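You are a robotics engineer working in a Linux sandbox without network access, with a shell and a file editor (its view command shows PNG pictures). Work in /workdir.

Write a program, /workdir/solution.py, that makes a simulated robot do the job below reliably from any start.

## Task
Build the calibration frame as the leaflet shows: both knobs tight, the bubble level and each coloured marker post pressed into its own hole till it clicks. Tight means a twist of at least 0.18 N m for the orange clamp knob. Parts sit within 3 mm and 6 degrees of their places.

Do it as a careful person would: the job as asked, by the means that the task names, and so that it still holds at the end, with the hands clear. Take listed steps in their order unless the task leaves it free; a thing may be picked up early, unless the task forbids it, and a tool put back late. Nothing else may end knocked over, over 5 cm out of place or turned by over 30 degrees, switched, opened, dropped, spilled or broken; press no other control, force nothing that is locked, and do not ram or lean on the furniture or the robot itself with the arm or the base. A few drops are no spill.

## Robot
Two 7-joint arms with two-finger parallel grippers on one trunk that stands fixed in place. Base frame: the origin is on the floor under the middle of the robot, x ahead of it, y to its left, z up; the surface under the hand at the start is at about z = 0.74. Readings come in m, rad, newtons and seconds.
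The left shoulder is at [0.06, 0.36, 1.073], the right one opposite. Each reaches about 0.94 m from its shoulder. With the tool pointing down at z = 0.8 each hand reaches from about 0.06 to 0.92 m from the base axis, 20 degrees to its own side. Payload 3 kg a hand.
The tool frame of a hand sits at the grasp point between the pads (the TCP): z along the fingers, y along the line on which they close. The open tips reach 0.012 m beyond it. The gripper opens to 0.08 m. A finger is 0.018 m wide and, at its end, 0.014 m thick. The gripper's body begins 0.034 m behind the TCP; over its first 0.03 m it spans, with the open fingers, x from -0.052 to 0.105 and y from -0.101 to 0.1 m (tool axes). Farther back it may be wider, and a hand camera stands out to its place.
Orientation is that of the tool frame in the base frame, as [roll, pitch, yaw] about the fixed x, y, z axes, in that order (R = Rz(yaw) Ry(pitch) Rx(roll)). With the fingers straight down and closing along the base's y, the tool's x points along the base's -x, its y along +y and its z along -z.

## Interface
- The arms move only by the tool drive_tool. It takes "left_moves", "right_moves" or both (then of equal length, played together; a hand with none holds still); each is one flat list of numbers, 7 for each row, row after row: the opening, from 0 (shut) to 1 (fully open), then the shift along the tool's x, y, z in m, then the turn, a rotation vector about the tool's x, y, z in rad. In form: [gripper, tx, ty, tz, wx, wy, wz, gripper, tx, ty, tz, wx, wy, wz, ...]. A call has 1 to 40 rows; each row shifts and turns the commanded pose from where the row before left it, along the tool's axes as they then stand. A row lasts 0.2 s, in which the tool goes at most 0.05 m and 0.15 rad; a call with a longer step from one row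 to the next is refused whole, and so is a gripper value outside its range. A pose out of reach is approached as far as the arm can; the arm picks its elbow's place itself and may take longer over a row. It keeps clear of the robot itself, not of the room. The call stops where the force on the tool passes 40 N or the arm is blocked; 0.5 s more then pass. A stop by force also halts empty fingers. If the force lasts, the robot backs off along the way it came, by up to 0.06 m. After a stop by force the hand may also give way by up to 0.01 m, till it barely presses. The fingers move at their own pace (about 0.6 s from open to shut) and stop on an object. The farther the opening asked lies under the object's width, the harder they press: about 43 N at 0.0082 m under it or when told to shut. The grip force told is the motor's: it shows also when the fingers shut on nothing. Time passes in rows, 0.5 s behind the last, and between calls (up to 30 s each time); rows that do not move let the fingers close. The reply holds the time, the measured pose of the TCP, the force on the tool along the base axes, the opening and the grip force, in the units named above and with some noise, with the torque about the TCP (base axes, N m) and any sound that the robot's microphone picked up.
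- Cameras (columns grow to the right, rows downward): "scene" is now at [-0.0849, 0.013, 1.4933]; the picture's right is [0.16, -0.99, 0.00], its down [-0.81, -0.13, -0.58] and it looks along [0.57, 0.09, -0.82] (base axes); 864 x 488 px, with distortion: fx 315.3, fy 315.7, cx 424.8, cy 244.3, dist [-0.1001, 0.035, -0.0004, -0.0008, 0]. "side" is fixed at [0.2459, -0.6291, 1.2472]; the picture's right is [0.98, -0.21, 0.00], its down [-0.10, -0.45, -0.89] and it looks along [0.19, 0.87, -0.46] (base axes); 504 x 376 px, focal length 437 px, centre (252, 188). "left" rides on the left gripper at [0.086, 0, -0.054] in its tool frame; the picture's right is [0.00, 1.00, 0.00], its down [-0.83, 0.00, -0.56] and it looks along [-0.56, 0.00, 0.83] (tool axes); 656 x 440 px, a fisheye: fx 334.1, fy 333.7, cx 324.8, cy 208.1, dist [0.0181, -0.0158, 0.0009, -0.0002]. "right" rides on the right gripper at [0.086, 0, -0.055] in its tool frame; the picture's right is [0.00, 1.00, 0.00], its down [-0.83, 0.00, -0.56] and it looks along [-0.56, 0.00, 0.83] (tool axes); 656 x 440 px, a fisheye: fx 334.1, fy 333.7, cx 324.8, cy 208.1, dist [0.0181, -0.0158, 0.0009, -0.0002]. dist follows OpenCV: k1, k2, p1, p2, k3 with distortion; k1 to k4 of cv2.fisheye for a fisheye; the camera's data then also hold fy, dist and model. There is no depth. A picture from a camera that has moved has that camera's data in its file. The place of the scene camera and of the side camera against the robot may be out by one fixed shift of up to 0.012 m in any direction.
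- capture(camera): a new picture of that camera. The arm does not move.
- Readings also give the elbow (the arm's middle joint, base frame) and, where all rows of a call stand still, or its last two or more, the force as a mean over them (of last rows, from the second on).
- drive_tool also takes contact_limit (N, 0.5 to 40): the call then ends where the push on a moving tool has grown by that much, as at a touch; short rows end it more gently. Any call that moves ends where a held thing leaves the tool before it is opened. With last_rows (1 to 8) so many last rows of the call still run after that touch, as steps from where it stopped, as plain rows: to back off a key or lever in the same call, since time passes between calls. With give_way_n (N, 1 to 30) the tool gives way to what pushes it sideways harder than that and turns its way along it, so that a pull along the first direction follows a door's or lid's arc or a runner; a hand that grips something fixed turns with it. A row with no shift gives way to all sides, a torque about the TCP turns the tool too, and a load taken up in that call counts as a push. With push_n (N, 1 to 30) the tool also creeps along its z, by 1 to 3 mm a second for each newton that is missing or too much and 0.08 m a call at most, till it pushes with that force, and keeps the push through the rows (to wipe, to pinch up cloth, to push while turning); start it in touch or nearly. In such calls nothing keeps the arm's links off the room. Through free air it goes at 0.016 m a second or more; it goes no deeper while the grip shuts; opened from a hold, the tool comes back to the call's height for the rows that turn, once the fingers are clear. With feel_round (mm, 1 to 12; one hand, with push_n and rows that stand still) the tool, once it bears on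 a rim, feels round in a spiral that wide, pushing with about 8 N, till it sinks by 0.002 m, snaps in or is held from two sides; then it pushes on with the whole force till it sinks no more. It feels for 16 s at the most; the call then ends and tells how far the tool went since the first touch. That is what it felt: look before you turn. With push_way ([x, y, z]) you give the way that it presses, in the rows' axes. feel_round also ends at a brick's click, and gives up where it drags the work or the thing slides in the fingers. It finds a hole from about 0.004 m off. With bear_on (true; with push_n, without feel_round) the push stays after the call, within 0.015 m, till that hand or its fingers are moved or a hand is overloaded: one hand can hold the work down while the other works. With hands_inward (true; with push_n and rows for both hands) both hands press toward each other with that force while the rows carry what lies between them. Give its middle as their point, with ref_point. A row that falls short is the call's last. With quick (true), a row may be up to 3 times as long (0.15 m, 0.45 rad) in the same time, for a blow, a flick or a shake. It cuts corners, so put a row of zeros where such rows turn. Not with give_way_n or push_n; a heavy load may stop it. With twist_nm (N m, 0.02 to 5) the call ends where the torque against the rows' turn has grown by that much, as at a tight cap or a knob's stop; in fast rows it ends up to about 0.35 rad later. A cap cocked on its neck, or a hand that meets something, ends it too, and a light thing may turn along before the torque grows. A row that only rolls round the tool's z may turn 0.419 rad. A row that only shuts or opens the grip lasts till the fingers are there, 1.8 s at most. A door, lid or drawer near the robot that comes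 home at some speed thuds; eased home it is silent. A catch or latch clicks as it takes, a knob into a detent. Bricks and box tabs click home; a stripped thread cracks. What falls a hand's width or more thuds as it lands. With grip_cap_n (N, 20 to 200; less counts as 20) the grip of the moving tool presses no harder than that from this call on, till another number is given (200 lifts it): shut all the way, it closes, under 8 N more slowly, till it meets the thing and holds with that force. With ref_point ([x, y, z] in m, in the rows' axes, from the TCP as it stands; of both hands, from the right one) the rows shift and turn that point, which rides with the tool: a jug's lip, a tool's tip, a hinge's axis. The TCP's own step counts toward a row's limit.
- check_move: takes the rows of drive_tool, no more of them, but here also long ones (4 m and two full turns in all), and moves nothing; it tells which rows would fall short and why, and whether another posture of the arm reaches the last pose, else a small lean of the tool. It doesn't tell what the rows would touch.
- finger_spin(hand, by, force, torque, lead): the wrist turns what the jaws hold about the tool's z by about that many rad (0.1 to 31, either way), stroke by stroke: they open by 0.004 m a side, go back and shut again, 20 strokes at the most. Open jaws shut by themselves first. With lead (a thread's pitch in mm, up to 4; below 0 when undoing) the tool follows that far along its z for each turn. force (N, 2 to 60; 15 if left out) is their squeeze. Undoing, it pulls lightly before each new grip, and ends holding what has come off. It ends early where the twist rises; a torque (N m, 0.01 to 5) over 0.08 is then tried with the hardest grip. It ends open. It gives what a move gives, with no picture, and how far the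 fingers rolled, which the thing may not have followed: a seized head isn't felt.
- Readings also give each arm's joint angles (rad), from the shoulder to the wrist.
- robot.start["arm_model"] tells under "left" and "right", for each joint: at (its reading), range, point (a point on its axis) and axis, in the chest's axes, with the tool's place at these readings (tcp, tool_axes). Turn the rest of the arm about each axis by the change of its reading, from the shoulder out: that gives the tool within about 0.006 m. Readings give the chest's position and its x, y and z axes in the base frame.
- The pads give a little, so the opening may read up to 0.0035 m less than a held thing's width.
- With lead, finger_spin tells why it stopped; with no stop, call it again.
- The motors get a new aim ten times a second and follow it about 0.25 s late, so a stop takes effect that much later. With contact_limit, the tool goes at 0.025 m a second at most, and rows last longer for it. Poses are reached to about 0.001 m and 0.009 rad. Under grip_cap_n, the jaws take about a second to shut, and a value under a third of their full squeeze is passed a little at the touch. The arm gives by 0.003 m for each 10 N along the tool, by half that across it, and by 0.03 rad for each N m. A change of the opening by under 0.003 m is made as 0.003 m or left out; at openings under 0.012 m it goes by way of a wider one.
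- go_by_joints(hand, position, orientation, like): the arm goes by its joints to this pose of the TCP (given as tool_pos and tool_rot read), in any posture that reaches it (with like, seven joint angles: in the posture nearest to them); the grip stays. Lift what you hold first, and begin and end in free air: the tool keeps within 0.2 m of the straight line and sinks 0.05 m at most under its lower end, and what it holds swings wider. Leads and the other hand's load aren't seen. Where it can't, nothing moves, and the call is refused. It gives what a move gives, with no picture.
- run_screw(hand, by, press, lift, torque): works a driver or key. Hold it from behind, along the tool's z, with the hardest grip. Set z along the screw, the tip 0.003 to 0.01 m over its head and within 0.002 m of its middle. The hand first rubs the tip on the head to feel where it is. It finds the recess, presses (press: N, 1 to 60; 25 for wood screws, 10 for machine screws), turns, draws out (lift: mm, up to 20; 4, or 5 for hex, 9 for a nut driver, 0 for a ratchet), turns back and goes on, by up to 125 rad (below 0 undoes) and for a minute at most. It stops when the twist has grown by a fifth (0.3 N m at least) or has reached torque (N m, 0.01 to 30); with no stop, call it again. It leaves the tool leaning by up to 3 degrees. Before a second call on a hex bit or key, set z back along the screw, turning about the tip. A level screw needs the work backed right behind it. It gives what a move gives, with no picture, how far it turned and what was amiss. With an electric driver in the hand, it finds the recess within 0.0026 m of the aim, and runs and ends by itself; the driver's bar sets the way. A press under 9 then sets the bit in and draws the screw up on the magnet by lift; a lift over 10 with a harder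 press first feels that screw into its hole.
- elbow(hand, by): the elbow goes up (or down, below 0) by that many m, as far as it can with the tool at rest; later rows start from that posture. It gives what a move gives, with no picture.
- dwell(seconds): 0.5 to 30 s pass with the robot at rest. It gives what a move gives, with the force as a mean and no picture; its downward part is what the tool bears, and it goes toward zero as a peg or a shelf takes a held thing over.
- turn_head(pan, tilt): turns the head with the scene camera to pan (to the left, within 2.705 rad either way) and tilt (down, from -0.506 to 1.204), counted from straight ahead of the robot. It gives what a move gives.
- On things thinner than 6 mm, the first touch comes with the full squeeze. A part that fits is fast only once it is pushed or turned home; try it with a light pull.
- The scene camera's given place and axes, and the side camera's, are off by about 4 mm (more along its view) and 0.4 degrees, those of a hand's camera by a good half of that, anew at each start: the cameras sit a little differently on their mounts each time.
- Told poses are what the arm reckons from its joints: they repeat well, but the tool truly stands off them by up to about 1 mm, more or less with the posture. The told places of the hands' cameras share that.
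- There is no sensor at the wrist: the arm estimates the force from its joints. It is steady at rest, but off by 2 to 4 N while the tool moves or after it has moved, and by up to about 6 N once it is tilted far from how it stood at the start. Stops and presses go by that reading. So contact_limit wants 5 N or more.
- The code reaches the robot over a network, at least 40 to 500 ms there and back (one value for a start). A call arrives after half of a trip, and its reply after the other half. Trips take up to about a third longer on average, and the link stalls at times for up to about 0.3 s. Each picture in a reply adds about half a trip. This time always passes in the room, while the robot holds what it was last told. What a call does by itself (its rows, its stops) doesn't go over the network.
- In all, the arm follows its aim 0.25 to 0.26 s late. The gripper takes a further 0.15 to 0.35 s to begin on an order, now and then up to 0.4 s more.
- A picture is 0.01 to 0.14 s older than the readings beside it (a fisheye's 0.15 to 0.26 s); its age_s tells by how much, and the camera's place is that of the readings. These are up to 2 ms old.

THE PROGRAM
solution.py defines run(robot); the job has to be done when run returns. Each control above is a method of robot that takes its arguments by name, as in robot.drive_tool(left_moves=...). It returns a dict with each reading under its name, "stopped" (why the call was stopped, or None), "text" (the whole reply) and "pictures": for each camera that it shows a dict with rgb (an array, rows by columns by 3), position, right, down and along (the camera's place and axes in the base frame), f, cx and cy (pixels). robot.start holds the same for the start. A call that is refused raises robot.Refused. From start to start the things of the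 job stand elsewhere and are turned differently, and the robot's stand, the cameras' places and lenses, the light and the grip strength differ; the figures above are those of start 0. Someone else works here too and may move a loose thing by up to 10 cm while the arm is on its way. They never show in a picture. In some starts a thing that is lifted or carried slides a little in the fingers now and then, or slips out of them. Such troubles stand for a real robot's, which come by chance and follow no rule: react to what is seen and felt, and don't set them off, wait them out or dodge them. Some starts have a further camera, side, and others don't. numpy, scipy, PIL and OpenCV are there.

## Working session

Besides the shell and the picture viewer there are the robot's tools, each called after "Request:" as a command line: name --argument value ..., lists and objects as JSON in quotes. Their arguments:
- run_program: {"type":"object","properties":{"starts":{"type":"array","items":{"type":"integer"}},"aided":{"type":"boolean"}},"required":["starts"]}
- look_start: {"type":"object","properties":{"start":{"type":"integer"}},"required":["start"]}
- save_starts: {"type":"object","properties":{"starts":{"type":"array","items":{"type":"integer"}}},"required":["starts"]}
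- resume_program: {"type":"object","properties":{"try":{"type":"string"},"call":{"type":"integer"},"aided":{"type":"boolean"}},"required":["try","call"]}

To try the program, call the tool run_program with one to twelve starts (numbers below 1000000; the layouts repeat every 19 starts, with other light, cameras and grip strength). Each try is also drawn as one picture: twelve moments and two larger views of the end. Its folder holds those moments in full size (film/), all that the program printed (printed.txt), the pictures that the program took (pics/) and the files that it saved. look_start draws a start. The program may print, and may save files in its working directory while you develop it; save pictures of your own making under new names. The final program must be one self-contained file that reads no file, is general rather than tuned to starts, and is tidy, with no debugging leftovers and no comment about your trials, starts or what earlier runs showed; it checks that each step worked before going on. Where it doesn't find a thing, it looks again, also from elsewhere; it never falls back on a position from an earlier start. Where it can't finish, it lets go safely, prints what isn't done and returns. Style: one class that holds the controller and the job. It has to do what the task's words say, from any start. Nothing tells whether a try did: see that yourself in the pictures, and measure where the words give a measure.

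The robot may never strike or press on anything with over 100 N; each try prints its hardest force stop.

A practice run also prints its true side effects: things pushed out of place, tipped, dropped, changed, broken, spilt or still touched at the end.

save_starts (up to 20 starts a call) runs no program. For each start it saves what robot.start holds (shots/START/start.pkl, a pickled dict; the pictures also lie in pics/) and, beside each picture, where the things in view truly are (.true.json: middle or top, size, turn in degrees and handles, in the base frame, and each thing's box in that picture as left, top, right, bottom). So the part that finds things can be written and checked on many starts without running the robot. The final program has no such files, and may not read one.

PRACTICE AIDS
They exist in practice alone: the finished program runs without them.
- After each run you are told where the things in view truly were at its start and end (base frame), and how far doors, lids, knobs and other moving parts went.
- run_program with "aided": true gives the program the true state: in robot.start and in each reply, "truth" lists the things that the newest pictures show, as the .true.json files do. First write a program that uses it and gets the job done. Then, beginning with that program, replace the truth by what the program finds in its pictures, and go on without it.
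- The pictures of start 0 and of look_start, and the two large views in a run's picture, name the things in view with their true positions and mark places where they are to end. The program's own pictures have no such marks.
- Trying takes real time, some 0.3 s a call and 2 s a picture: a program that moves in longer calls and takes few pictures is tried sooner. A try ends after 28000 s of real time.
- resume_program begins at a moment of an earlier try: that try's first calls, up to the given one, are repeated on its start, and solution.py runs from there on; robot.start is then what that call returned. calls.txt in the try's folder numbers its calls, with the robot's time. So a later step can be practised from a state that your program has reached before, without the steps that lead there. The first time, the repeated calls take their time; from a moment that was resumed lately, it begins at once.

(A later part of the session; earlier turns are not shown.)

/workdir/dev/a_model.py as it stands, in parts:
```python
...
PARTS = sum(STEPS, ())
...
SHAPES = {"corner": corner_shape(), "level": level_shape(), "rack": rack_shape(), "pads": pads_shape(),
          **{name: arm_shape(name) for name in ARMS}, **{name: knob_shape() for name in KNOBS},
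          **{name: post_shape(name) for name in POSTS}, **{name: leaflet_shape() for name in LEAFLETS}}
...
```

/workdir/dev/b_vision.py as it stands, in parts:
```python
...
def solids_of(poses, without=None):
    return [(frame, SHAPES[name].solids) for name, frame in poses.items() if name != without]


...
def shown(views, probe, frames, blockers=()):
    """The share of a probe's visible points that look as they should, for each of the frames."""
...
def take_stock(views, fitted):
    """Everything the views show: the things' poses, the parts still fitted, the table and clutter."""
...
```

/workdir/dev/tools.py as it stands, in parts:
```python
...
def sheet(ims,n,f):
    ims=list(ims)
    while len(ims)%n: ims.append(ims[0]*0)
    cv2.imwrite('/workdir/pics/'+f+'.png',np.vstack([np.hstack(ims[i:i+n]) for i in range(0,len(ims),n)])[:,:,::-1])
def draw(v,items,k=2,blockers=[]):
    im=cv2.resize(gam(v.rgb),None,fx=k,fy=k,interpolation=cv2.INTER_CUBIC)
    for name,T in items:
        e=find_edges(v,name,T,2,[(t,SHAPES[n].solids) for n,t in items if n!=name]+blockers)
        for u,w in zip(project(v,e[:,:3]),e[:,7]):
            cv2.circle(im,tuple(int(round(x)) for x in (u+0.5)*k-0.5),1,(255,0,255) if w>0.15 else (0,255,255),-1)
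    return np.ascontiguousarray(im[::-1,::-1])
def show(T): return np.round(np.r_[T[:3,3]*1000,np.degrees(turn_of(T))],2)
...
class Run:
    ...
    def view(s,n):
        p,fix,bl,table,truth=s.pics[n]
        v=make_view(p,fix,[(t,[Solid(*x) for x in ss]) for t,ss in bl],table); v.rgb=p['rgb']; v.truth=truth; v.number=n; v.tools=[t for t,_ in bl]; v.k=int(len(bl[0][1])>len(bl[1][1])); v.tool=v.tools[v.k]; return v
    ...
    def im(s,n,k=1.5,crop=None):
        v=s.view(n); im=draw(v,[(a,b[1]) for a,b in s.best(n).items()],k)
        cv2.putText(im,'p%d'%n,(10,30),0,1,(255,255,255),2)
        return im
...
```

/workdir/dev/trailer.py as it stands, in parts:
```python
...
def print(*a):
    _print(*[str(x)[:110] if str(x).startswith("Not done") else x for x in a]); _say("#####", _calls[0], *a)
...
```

```bash
cd /workdir; awk '/fit_held\(red/{f=1} f' runs/026_start5/log.txt | cut -c1-130 | head -14; awk '/fit_held\(white/{f=1} f' runs/026_start5/log.txt | cut -c1-130 | head -12;  awk '/fit_held\(green/{f=1} f' runs/026_start0/log.txt | cut -c1-130 | head -10; awk '/fit_held\(blue/{f=1} f' runs/026_start9/log.txt | cut -c1-130 | head -10; grep -n "held p.*white" runs/026_start{0,11}/log.txt
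```

```text
607 1201s fit_held(red post)
      held p74 red post 0.67 [0.0, -0.7, -1.0] [0.2, 1.2, -0.0]
612  measure_load(.) -> 0.0028 
      fit p74 short  0.69 [-0.4, 0.3, 0.0] [-0.0, 0.0, -0.0]
618  lower(left,0.8213) -> 0.0115  z=92.8 F=[-0.9, -0.7, 0.2] o=7.4 g=29.8
      fit p75 red po 0.15 [-1.3, -2.0, 0.1] [1.1, -0.8, -0.0]
      fit p75 short  0.63 [-0.0, 0.0, 0.0] [-0.0, 0.0, -0.1]
626  lower(left,0.8213) -> 0.0113  z=92.6 F=[-1.4, -0.6, 0.5] o=7.4 g=30.2
      fit p76 red po 0.14 [-0.9, -1.4, 0.1] [0.7, 0.1, 0.0]
      fit p76 short  0.62 [0.1, -0.1, 0.0] [-0.0, 0.0, 0.2]
634  lower(left,0.8213) -> 0.0113  z=92.6 F=[-1.6, -0.2, 1.6] o=7.4 g=30.1
      fit p77 red po 0.14 [-1.2, -1.6, 0.1] [1.1, -0.7, -0.0]
      fit p77 short  0.63 [0.2, 0.2, 0.0] [-0.0, 0.0, -0.0]
642  lower(left,0.8214) -> 0.0112  z=92.6 F=[-1.4, -1.4, 0.2] o=7.4 g=30.1
1085 1965s fit_held(white post)
      held p134 white post 0.20 [-0.3, -0.1, -2.2] [0.1, 0.5, -0.0]
1090  measure_load(.) -> 0.0025 
      fit p134 long a 0.63 [-0.2, 0.5, -0.1] [0.0, 0.0, 0.0]
1095  lower(right,0.8079) -> 0.0127  z=80.6 F=[-1.5, 0.4, 1.5] o=7.4 g=29.9
      fit p135 white  0.03 [-0.9, 2.7, 0.1] [-0.7, -1.2, 0.0]
      fit p135 long a 0.53 [0.1, 0.1, -0.1] [0.0, 0.0, -0.0]
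      fit p135 long a 0.53 [-5.1, -2.9, -0.1] [0.0, 0.0, -0.0]
      fit p135 long a 0.53 [0.1, -5.9, -0.1] [0.0, 0.0, -0.0]
      fit p135 long a 0.53 [5.3, -2.9, -0.1] [0.0, 0.0, -0.0]
      fit p135 long a 0.28 [1.9, 0.7, -0.1] [0.0, 0.0, 2.5]
      fit p135 long a 0.53 [0.1, 6.1, -0.1] [0.0, 0.0, -0.0]
581 1186s fit_held(green post)
      held p85 green post 0.58 [-0.5, -0.8, 2.9] [0.1, -3.0, 0.0]
585  measure_load(.) -> 0.0063 
      fit p85 short  0.73 [-0.1, 0.2, -0.1] [0.0, -0.0, 0.1]
591  lower(right,0.8113) -> 0.0071  z=78.4 F=[0.5, -0.4, -1.3] o=17.0 g=43.5
      fit p86 green  0.11 [0.0, -3.2, -0.2] [0.9, -0.0, -0.0]
      fit p86 short  0.72 [-0.0, -0.2, -0.0] [0.0, -0.0, -0.1]
599  lower(right,0.8112) -> 0.0072  z=78.4 F=[0.3, 1.3, -0.5] o=17.0 g=43.3
      fit p87 green  0.10 [0.0, -3.2, -0.2] [0.9, 0.0, -0.0]
      fit p87 short  0.72 [-0.1, -0.1, -0.0] [0.0, -0.0, -0.0]
661 1097s fit_held(blue post)
      held p71 blue post 0.44 [-0.2, 0.7, 0.4] [-0.2, 1.6, 0.0]
666  measure_load(.) -> 0.0032 
      fit p71 long a 0.58 [0.3, 0.5, 0.0] [0.0, 0.0, -0.0]
      fit p71 long a 0.58 [-4.9, -2.5, -0.0] [0.0, 0.0, -0.0]
      fit p71 long a 0.58 [0.3, -5.5, -0.0] [0.0, 0.0, -0.0]
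      fit p71 long a 0.58 [5.5, -2.5, 0.0] [0.0, 0.0, -0.0]
      fit p71 long a 0.58 [5.5, 3.5, 0.0] [0.0, 0.0, -0.0]
      fit p71 long a 0.58 [0.3, 6.5, 0.0] [0.0, 0.0, -0.0]
      fit p71 long a 0.58 [-4.9, 3.5, 0.0] [0.0, 0.0, -0.0]
runs/026_start0/log.txt:322:      held p125 white post 0.16 [-0.3, -1.0, 2.0] [0.1, -1.9, 0.0]
runs/026_start0/log.txt:363:      held p129 white post 0.27 [-0.8, -0.7, -0.3] [0.1, 2.1, -0.0]
runs/026_start0/log.txt:374:      held p143 white post 0.48 [0.8, -0.2, -0.9] [0.0, 0.4, -0.0]
runs/026_start0/log.txt:377:      held p145 white post 0.49 [-0.3, 0.2, -0.4] [-0.3, -0.1, 0.0]
runs/026_start11/log.txt:262:      held p78 white post 0.27 [-0.3, -0.7, -2.0] [0.1, 0.6, -0.0]
```

```bash
cd /workdir; cat > dev/v.py <<'E'
exec(open('/workdir/dev/tools.py').read())
ims=[]
for a in sys.argv[1:]:
    if '_' in a: r=Run(a)
    else: ims.append(cv2.resize(r.im(int(a),1.5),None,fx=0.8,fy=0.8,interpolation=cv2.INTER_AREA))
sheet(ims,2,'v')
E
python dev/v.py 026_start0 24 58 128 026_start6 72
```

```text
(no output)
```

View /workdir/pics/v.png

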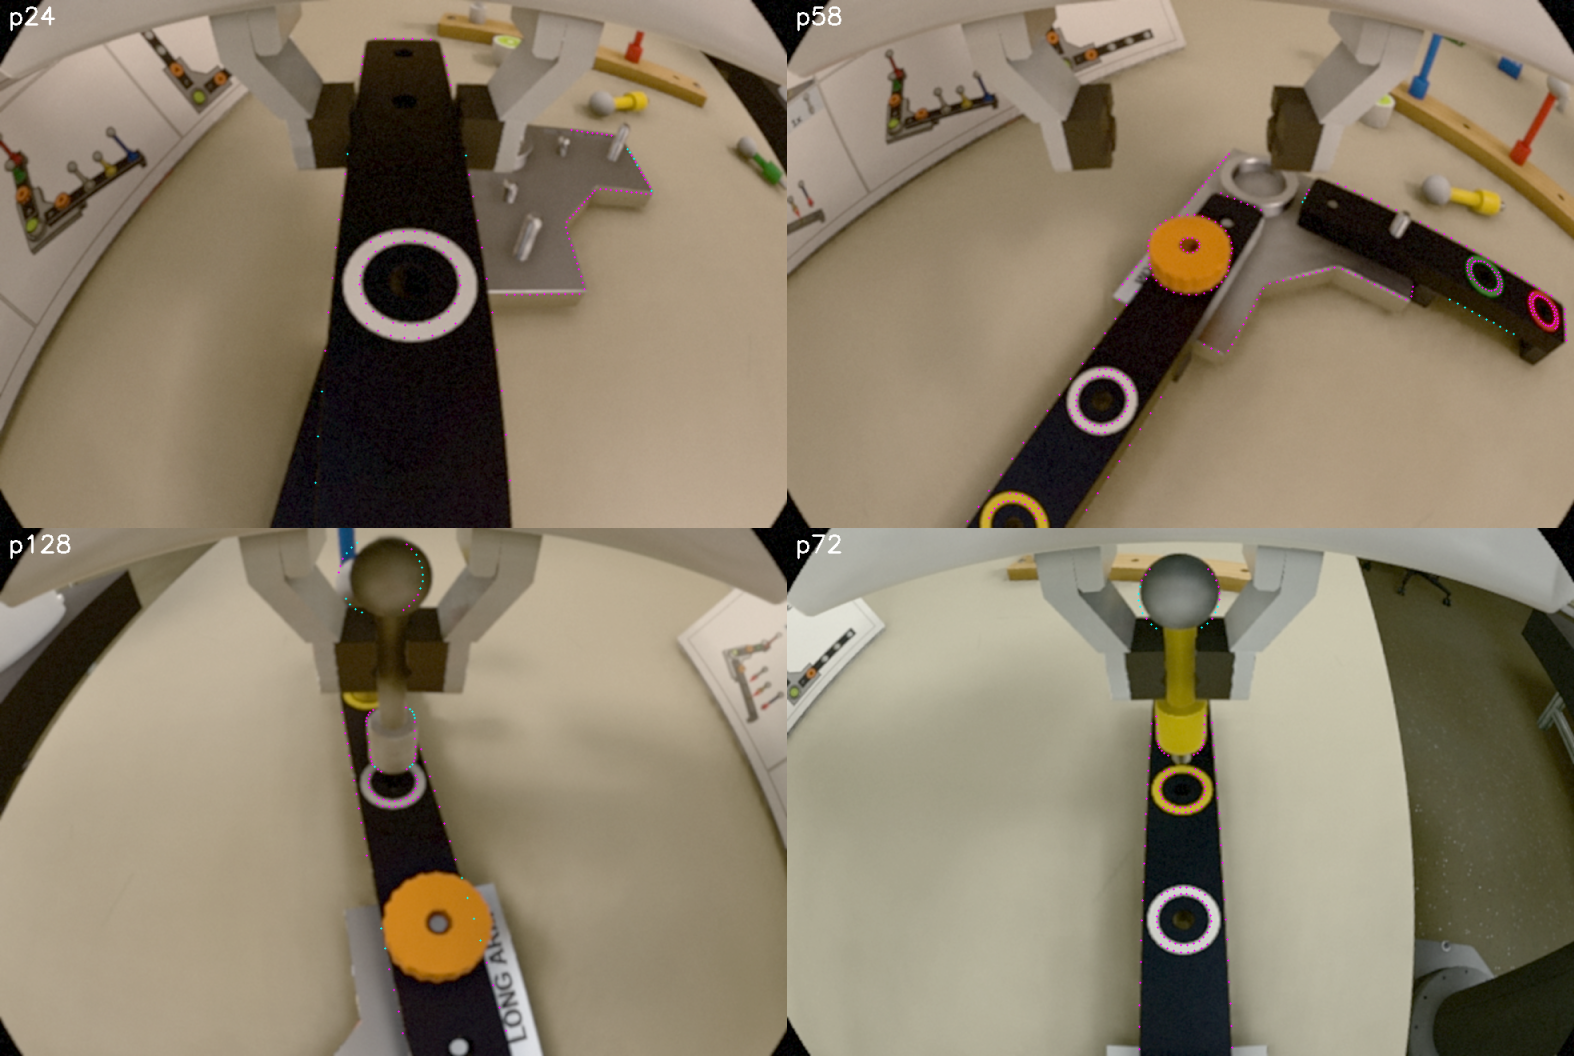

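```bash
cd /workdir; grep -n "survey()\|#####" runs/026_start2/log.txt | tail -12; cat > dev/t13.py <<'E'
exec(open('/workdir/dev/tools.py').read())
import resource,time
r=Run(sys.argv[1]); n=int(sys.argv[2]); fitted=list(PARTS[:int(sys.argv[3])])
vs=[r.view(k) for k in range(n,n+10)]; print('rss',resource.getrusage(0).ru_maxrss//1024)
_sf=seated_fit
def seated_fit(v,name,seat,o):
    s,f=_sf(v,name,seat,o); print('  seat',name,'%.2f'%s,(1000*(f-seat)[:3,3]).round(1),[round(float(shown(v,p,f[None],solids_of(o,name))[0]),2) for p in SHAPES[name].probes]); return s,f
_bf=best_fit
def best_fit(v,name,st,o,**k):
    s,f=_bf(v,name,st,o,**k)
    if name=='corner' and f is not None: print('  corner %.2f'%s,show(f),[round(float(shown(v,p,f[None],solids_of(o,name))[0]),2) for p in SHAPES[name].probes])
    return s,f
t=time.time(); sc=take_stock(vs,fitted); print(sc.fitted,[p for p in ('corner','rack',*PARTS) if p not in sc.poses],'%.1fs'%(time.time()-t),'rss',resource.getrusage(0).ru_maxrss//1024)
sheet([cv2.resize(draw(v,list(sc.poses.items()),1.5),None,fx=0.54,fy=0.54,interpolation=cv2.INTER_AREA) for v in vs[:9]],3,'v')
E
python - <<'E'
exec(open('/workdir/dev/tools.py').read())
r=Run('026_start0'); print([(x['name'],x['centre']) for x in r.pics[58][4] if 'knob' in x['name']])
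for tag in ('026_start2','026_start5'):
    r=Run(tag); used={n for e in r.events for n in e[0]}; print(tag,[n for n in range(len(r.pics)) if n not in used and n-1 in used],len(r.pics))
E
grep -h "fit p.* \(first\|second\) " runs/026_start*/log.txt | awk '{z=$7; gsub(/[],]/,"",z); if (z>2) printf "%s ", z}'
```

```text
196:##### 608 Setback: the green post does not find its hole.
206:644 1112s survey()
207:##### 681 Setback: the first knob is not to be seen.
209:683 1206s survey()
210:##### 719 Setback: the corner is not to be seen.
212:721 1283s survey()
213:##### 758 Setback: the first knob is not to be seen.
215:760 1367s survey()
216:##### 796 Setback: the first knob is not to be seen.
218:798 1450s survey()
219:##### 834 Setback: the corner is not to be seen.
222:##### 836 Not done: the long arm is not fitted; the short arm is not fitted; the first knob is not fitted; the second knob is not fitted; the level is not fitted; the green post is not fitted; the red post is not fitted; the yellow post is not fitted; the blue post is not fitted; the white post is not fitted; the first knob is not tight; the second knob is not tight.
[('orange clamp knob', [0.542, 0.08, 0.777]), ('orange clamp knob', [0.433, 0.245, 0.746])]
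026_start2 [51, 76] 126
026_start5 [13, 58, 84, 107, 144] 164
7.3 5.6 5.9 4.4 2.3 5.1 6.3 2.1 5.2 4.8 2.1 6.7 5.4 6.2 5.4 2.0 5.4 5.6 6.2 5.7 2.0 5.4 4.1 
```

```bash
cd /workdir; python dev/t13.py 026_start5 144 9;  python dev/t13.py 026_start2 86 5; python dev/t13.py 026_start2 76 5
```

```text
rss 515
  corner 0.58 [827.81 -77.75 739.97   0.    -0.02  -9.17] [0.72, 0.92]
  corner 0.38 [1004.8   607.92  739.99    0.02   -0.   -170.18] [0.73, 0.97]
  corner 0.69 [887.92 -87.28 739.98  -0.01  -0.02  80.98] [0.76, 0.96]
  corner 0.65 [530.51 193.91 739.39   0.03  -0.08 -60.27] [0.65, 0.99]
  corner 0.59 [530.56 193.96 739.35   0.04  -0.08 -60.34] [0.6, 0.98]
  seat long arm 0.01 [-8.6  1.6 -0. ] [0.04, 0.5, 0.25, 0.25, 0.25]
  seat short arm 0.00 [-2.7 -7.1  0. ] [0.01, 0.98, 0.25, 0.01]
  seat first knob 0.01 [ 0.1 -0.1  0. ] [0.02, 0.93]
  seat second knob 0.00 [0.3 0.5 5.3] [0.01, 0.98]
  seat level 0.00 [ 1.  -2.2 -0. ] [0.01, 0.5]
[] ['first knob', 'second knob', 'level', 'green post', 'red post', 'yellow post', 'blue post'] 25.6s rss 634
rss 482
  corner 0.22 [ 943.7   521.53  739.97   -0.      0.   -142.78] [0.59, 0.72]
  corner 0.28 [ 956.27  522.1   739.95    0.01    0.01 -149.02] [0.57, 0.86]
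  corner 0.58 [633.39 -31.25 739.74  -0.03  -0.08 117.75] [0.59, 0.99]
  corner 0.59 [633.44 -31.15 739.77  -0.02  -0.09 117.8 ] [0.6, 0.99]
  corner 0.59 [633.43 -31.24 739.74  -0.03  -0.08 117.78] [0.6, 0.99]
  corner 0.61 [633.44 -31.16 739.78  -0.02  -0.09 117.8 ] [0.61, 0.99]
  seat long arm 0.77 [1.5 0.4 0.3] [0.82, 0.95, 0.99, 0.99, 0.98]
  seat short arm 0.86 [1.2 0.8 0.2] [0.92, 0.95, 0.98, 0.97]
  seat first knob 0.98 [-0.4 -0.5  0.5] [0.99, 0.99]
  seat second knob 0.98 [0.7 0.4 0.3] [0.99, 0.99]
  seat level 0.50 [0.8 0.  0.4] [0.99, 0.5]
['long arm', 'short arm', 'first knob', 'second knob', 'level'] [] 14.6s rss 582
rss 482
  corner 0.30 [ 781.68  525.42  739.95   -0.01    0.01 -126.39] [0.68, 0.8]
  corner 0.61 [992.31 -88.71 739.99  -0.01  -0.02  88.82] [0.72, 0.93]
  corner 0.33 [ 813.07  524.12  739.94    0.      0.01 -130.05] [0.73, 0.72]
  corner 0.55 [633.26 -31.22 739.78  -0.01  -0.03 117.87] [0.56, 0.99]
  corner 0.57 [633.27 -31.18 739.8   -0.01  -0.03 117.9 ] [0.58, 0.99]
  corner 0.57 [633.26 -31.17 739.8   -0.01  -0.03 117.91] [0.58, 0.99]
  seat long arm 0.01 [0. 0. 0.] [0.09, 0.5, 0.25, 0.25, 0.25]
  seat short arm 0.00 [-1.2 -4.3 -0. ] [0.01, 0.97, 0.25, 0.0]
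  seat first knob 0.05 [0. 0. 0.] [0.25, 0.5]
  seat second knob 0.02 [-0.6  0.9  1.1] [0.03, 0.96]
  seat level 0.01 [-0.5 -1.7 -0. ] [0.01, 0.5]
[] ['first knob', 'second knob', 'level'] 23.6s rss 594
```

View /workdir/pics/v.png

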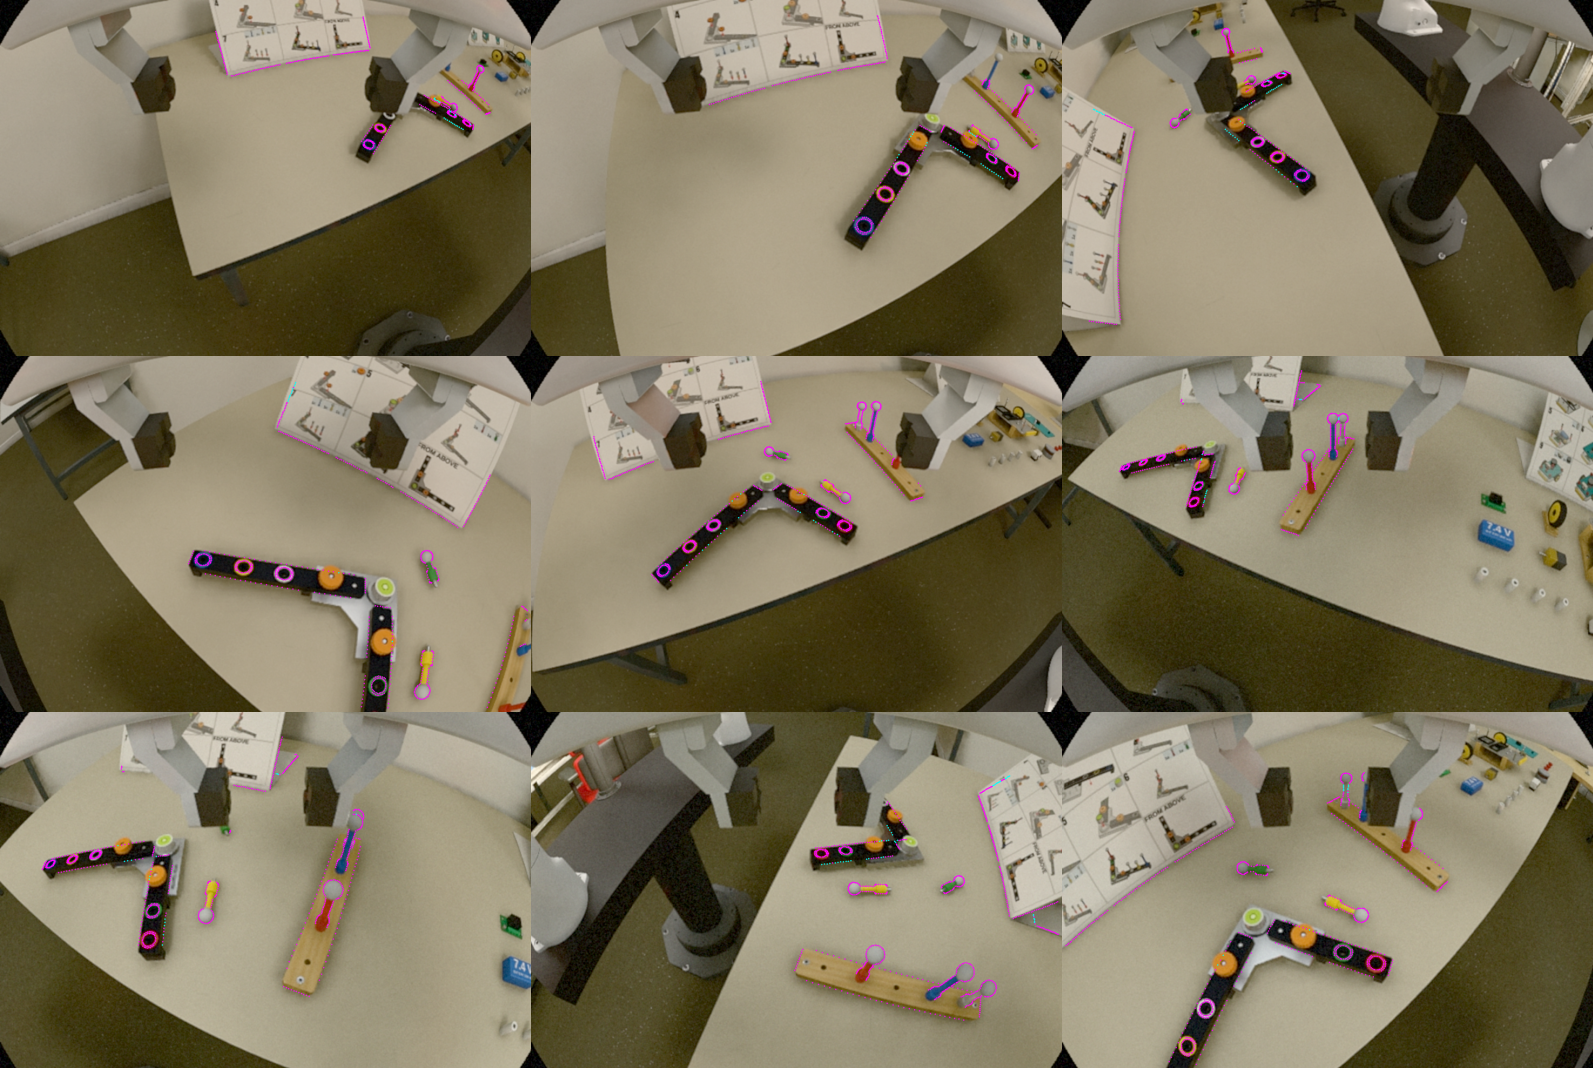

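```bash
cd /workdir; grep -h "   ! " runs/026_start*/log.txt | sed 's/ *! [0-9]* //; s/[0-9.-]\+/#/g' | cut -c1-170 | sort | uniq -c | sort -rn | head -20; for s in 0 5; do grep -n -B7 -A3 "40 N\|passed\|overload" runs/026_start$s/log.txt | cut -c1-220 | head -30; done
```

```text
     47 ['heard: snap']
      5 ['the right tool went since the first touch: [#, #, #]', 'stopped in row # (right hand): it sank and bears again, or is held from two sides']
      5 ['the left tool went since the first touch: [#, #, #]', 'stopped in row # (left hand): it sank and bears again, or is held from two sides']
      5 ['stopped in row # (left hand): the held thing left the tool']
      2 ['stopped in row # (right hand): the held thing left the tool']
      2 ['stopped in row # (left hand): the force on the tool passed its limit at # N (the readings are from after the stop)']
      1 ['the left tool went since the first touch: [#, #, #]', 'heard: snap', 'stopped in row # (left hand): it sank and bears again, or is held from two sides']
      1 ['heard: thud', 'stopped in row # (left hand): the held thing left the tool']
1-0 0s survey()
2-38 61s take(corner,plan(0.8 left left w0.037))
3-      fit p10 corner 0.76 [-0.3, 0.3, -0.0] [0.0, -0.0, 0.1]
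4-46   lower(left,0.7668,0.0050) -> -0.0004  z=26.4 F=[-0.6, 0.0, 2.0] o=51.1 g=0.1
5:   ! 47 ['stopped in row 1 (left hand): the force on the tool passed its limit at 40 N (the readings are from after the stop)']
6-47  close_on(left,<[434.2, 72.5, 766.8] y116 t0>,.) -> None  z=26.2 F=[-4.7, 2.2, 1.8] o=37.7 g=43.5
7-48 78s put_down(<[560.0, 15.0, 740.0] y105 t0>)
8-   ! 49 ['stopped in row 7 (left hand): the held thing left the tool']
20-118   lower(left,0.7671,0.0050) -> -0.0003  z=26.8 F=[0.4, -2.4, 0.8] o=40.0 g=0.1
21-120  close_on(left,<[564.2, 393.3, 767.1] y-3 t0>,.) -> None  z=26.7 F=[-0.1, -1.8, 0.6] o=25.8 g=29.8
22-121 246s fit_held(long arm)
23-      held p24 long arm 0.66 [0.9, 0.2, -0.6] [0.0, -0.2, -0.1]
24-125  measure_load(.) -> 0.0011 
25-      fit p24 corner 0.81 [0.1, 0.3, 0.1] [0.0, -0.0, 0.2]
26-131  lower(left,0.7650) -> 0.0014  z=26.4 F=[-1.7, 0.3, 1.5] o=25.8 g=30.0
27:   ! 132 ['stopped in row 1 (left hand): the force on the tool passed its limit at 40 N (the readings are from after the stop)']
28-133 268s  confirm(long arm,left)
29-      fit p25 corner+long a 0.80 [0.0, -0.4, 0.1] [-0.2, -0.1, 0.3]
30-      fit p25 long a 0.80 [-0.1, 0.0, 0.1] [-0.0, -0.0, 0.1]
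```

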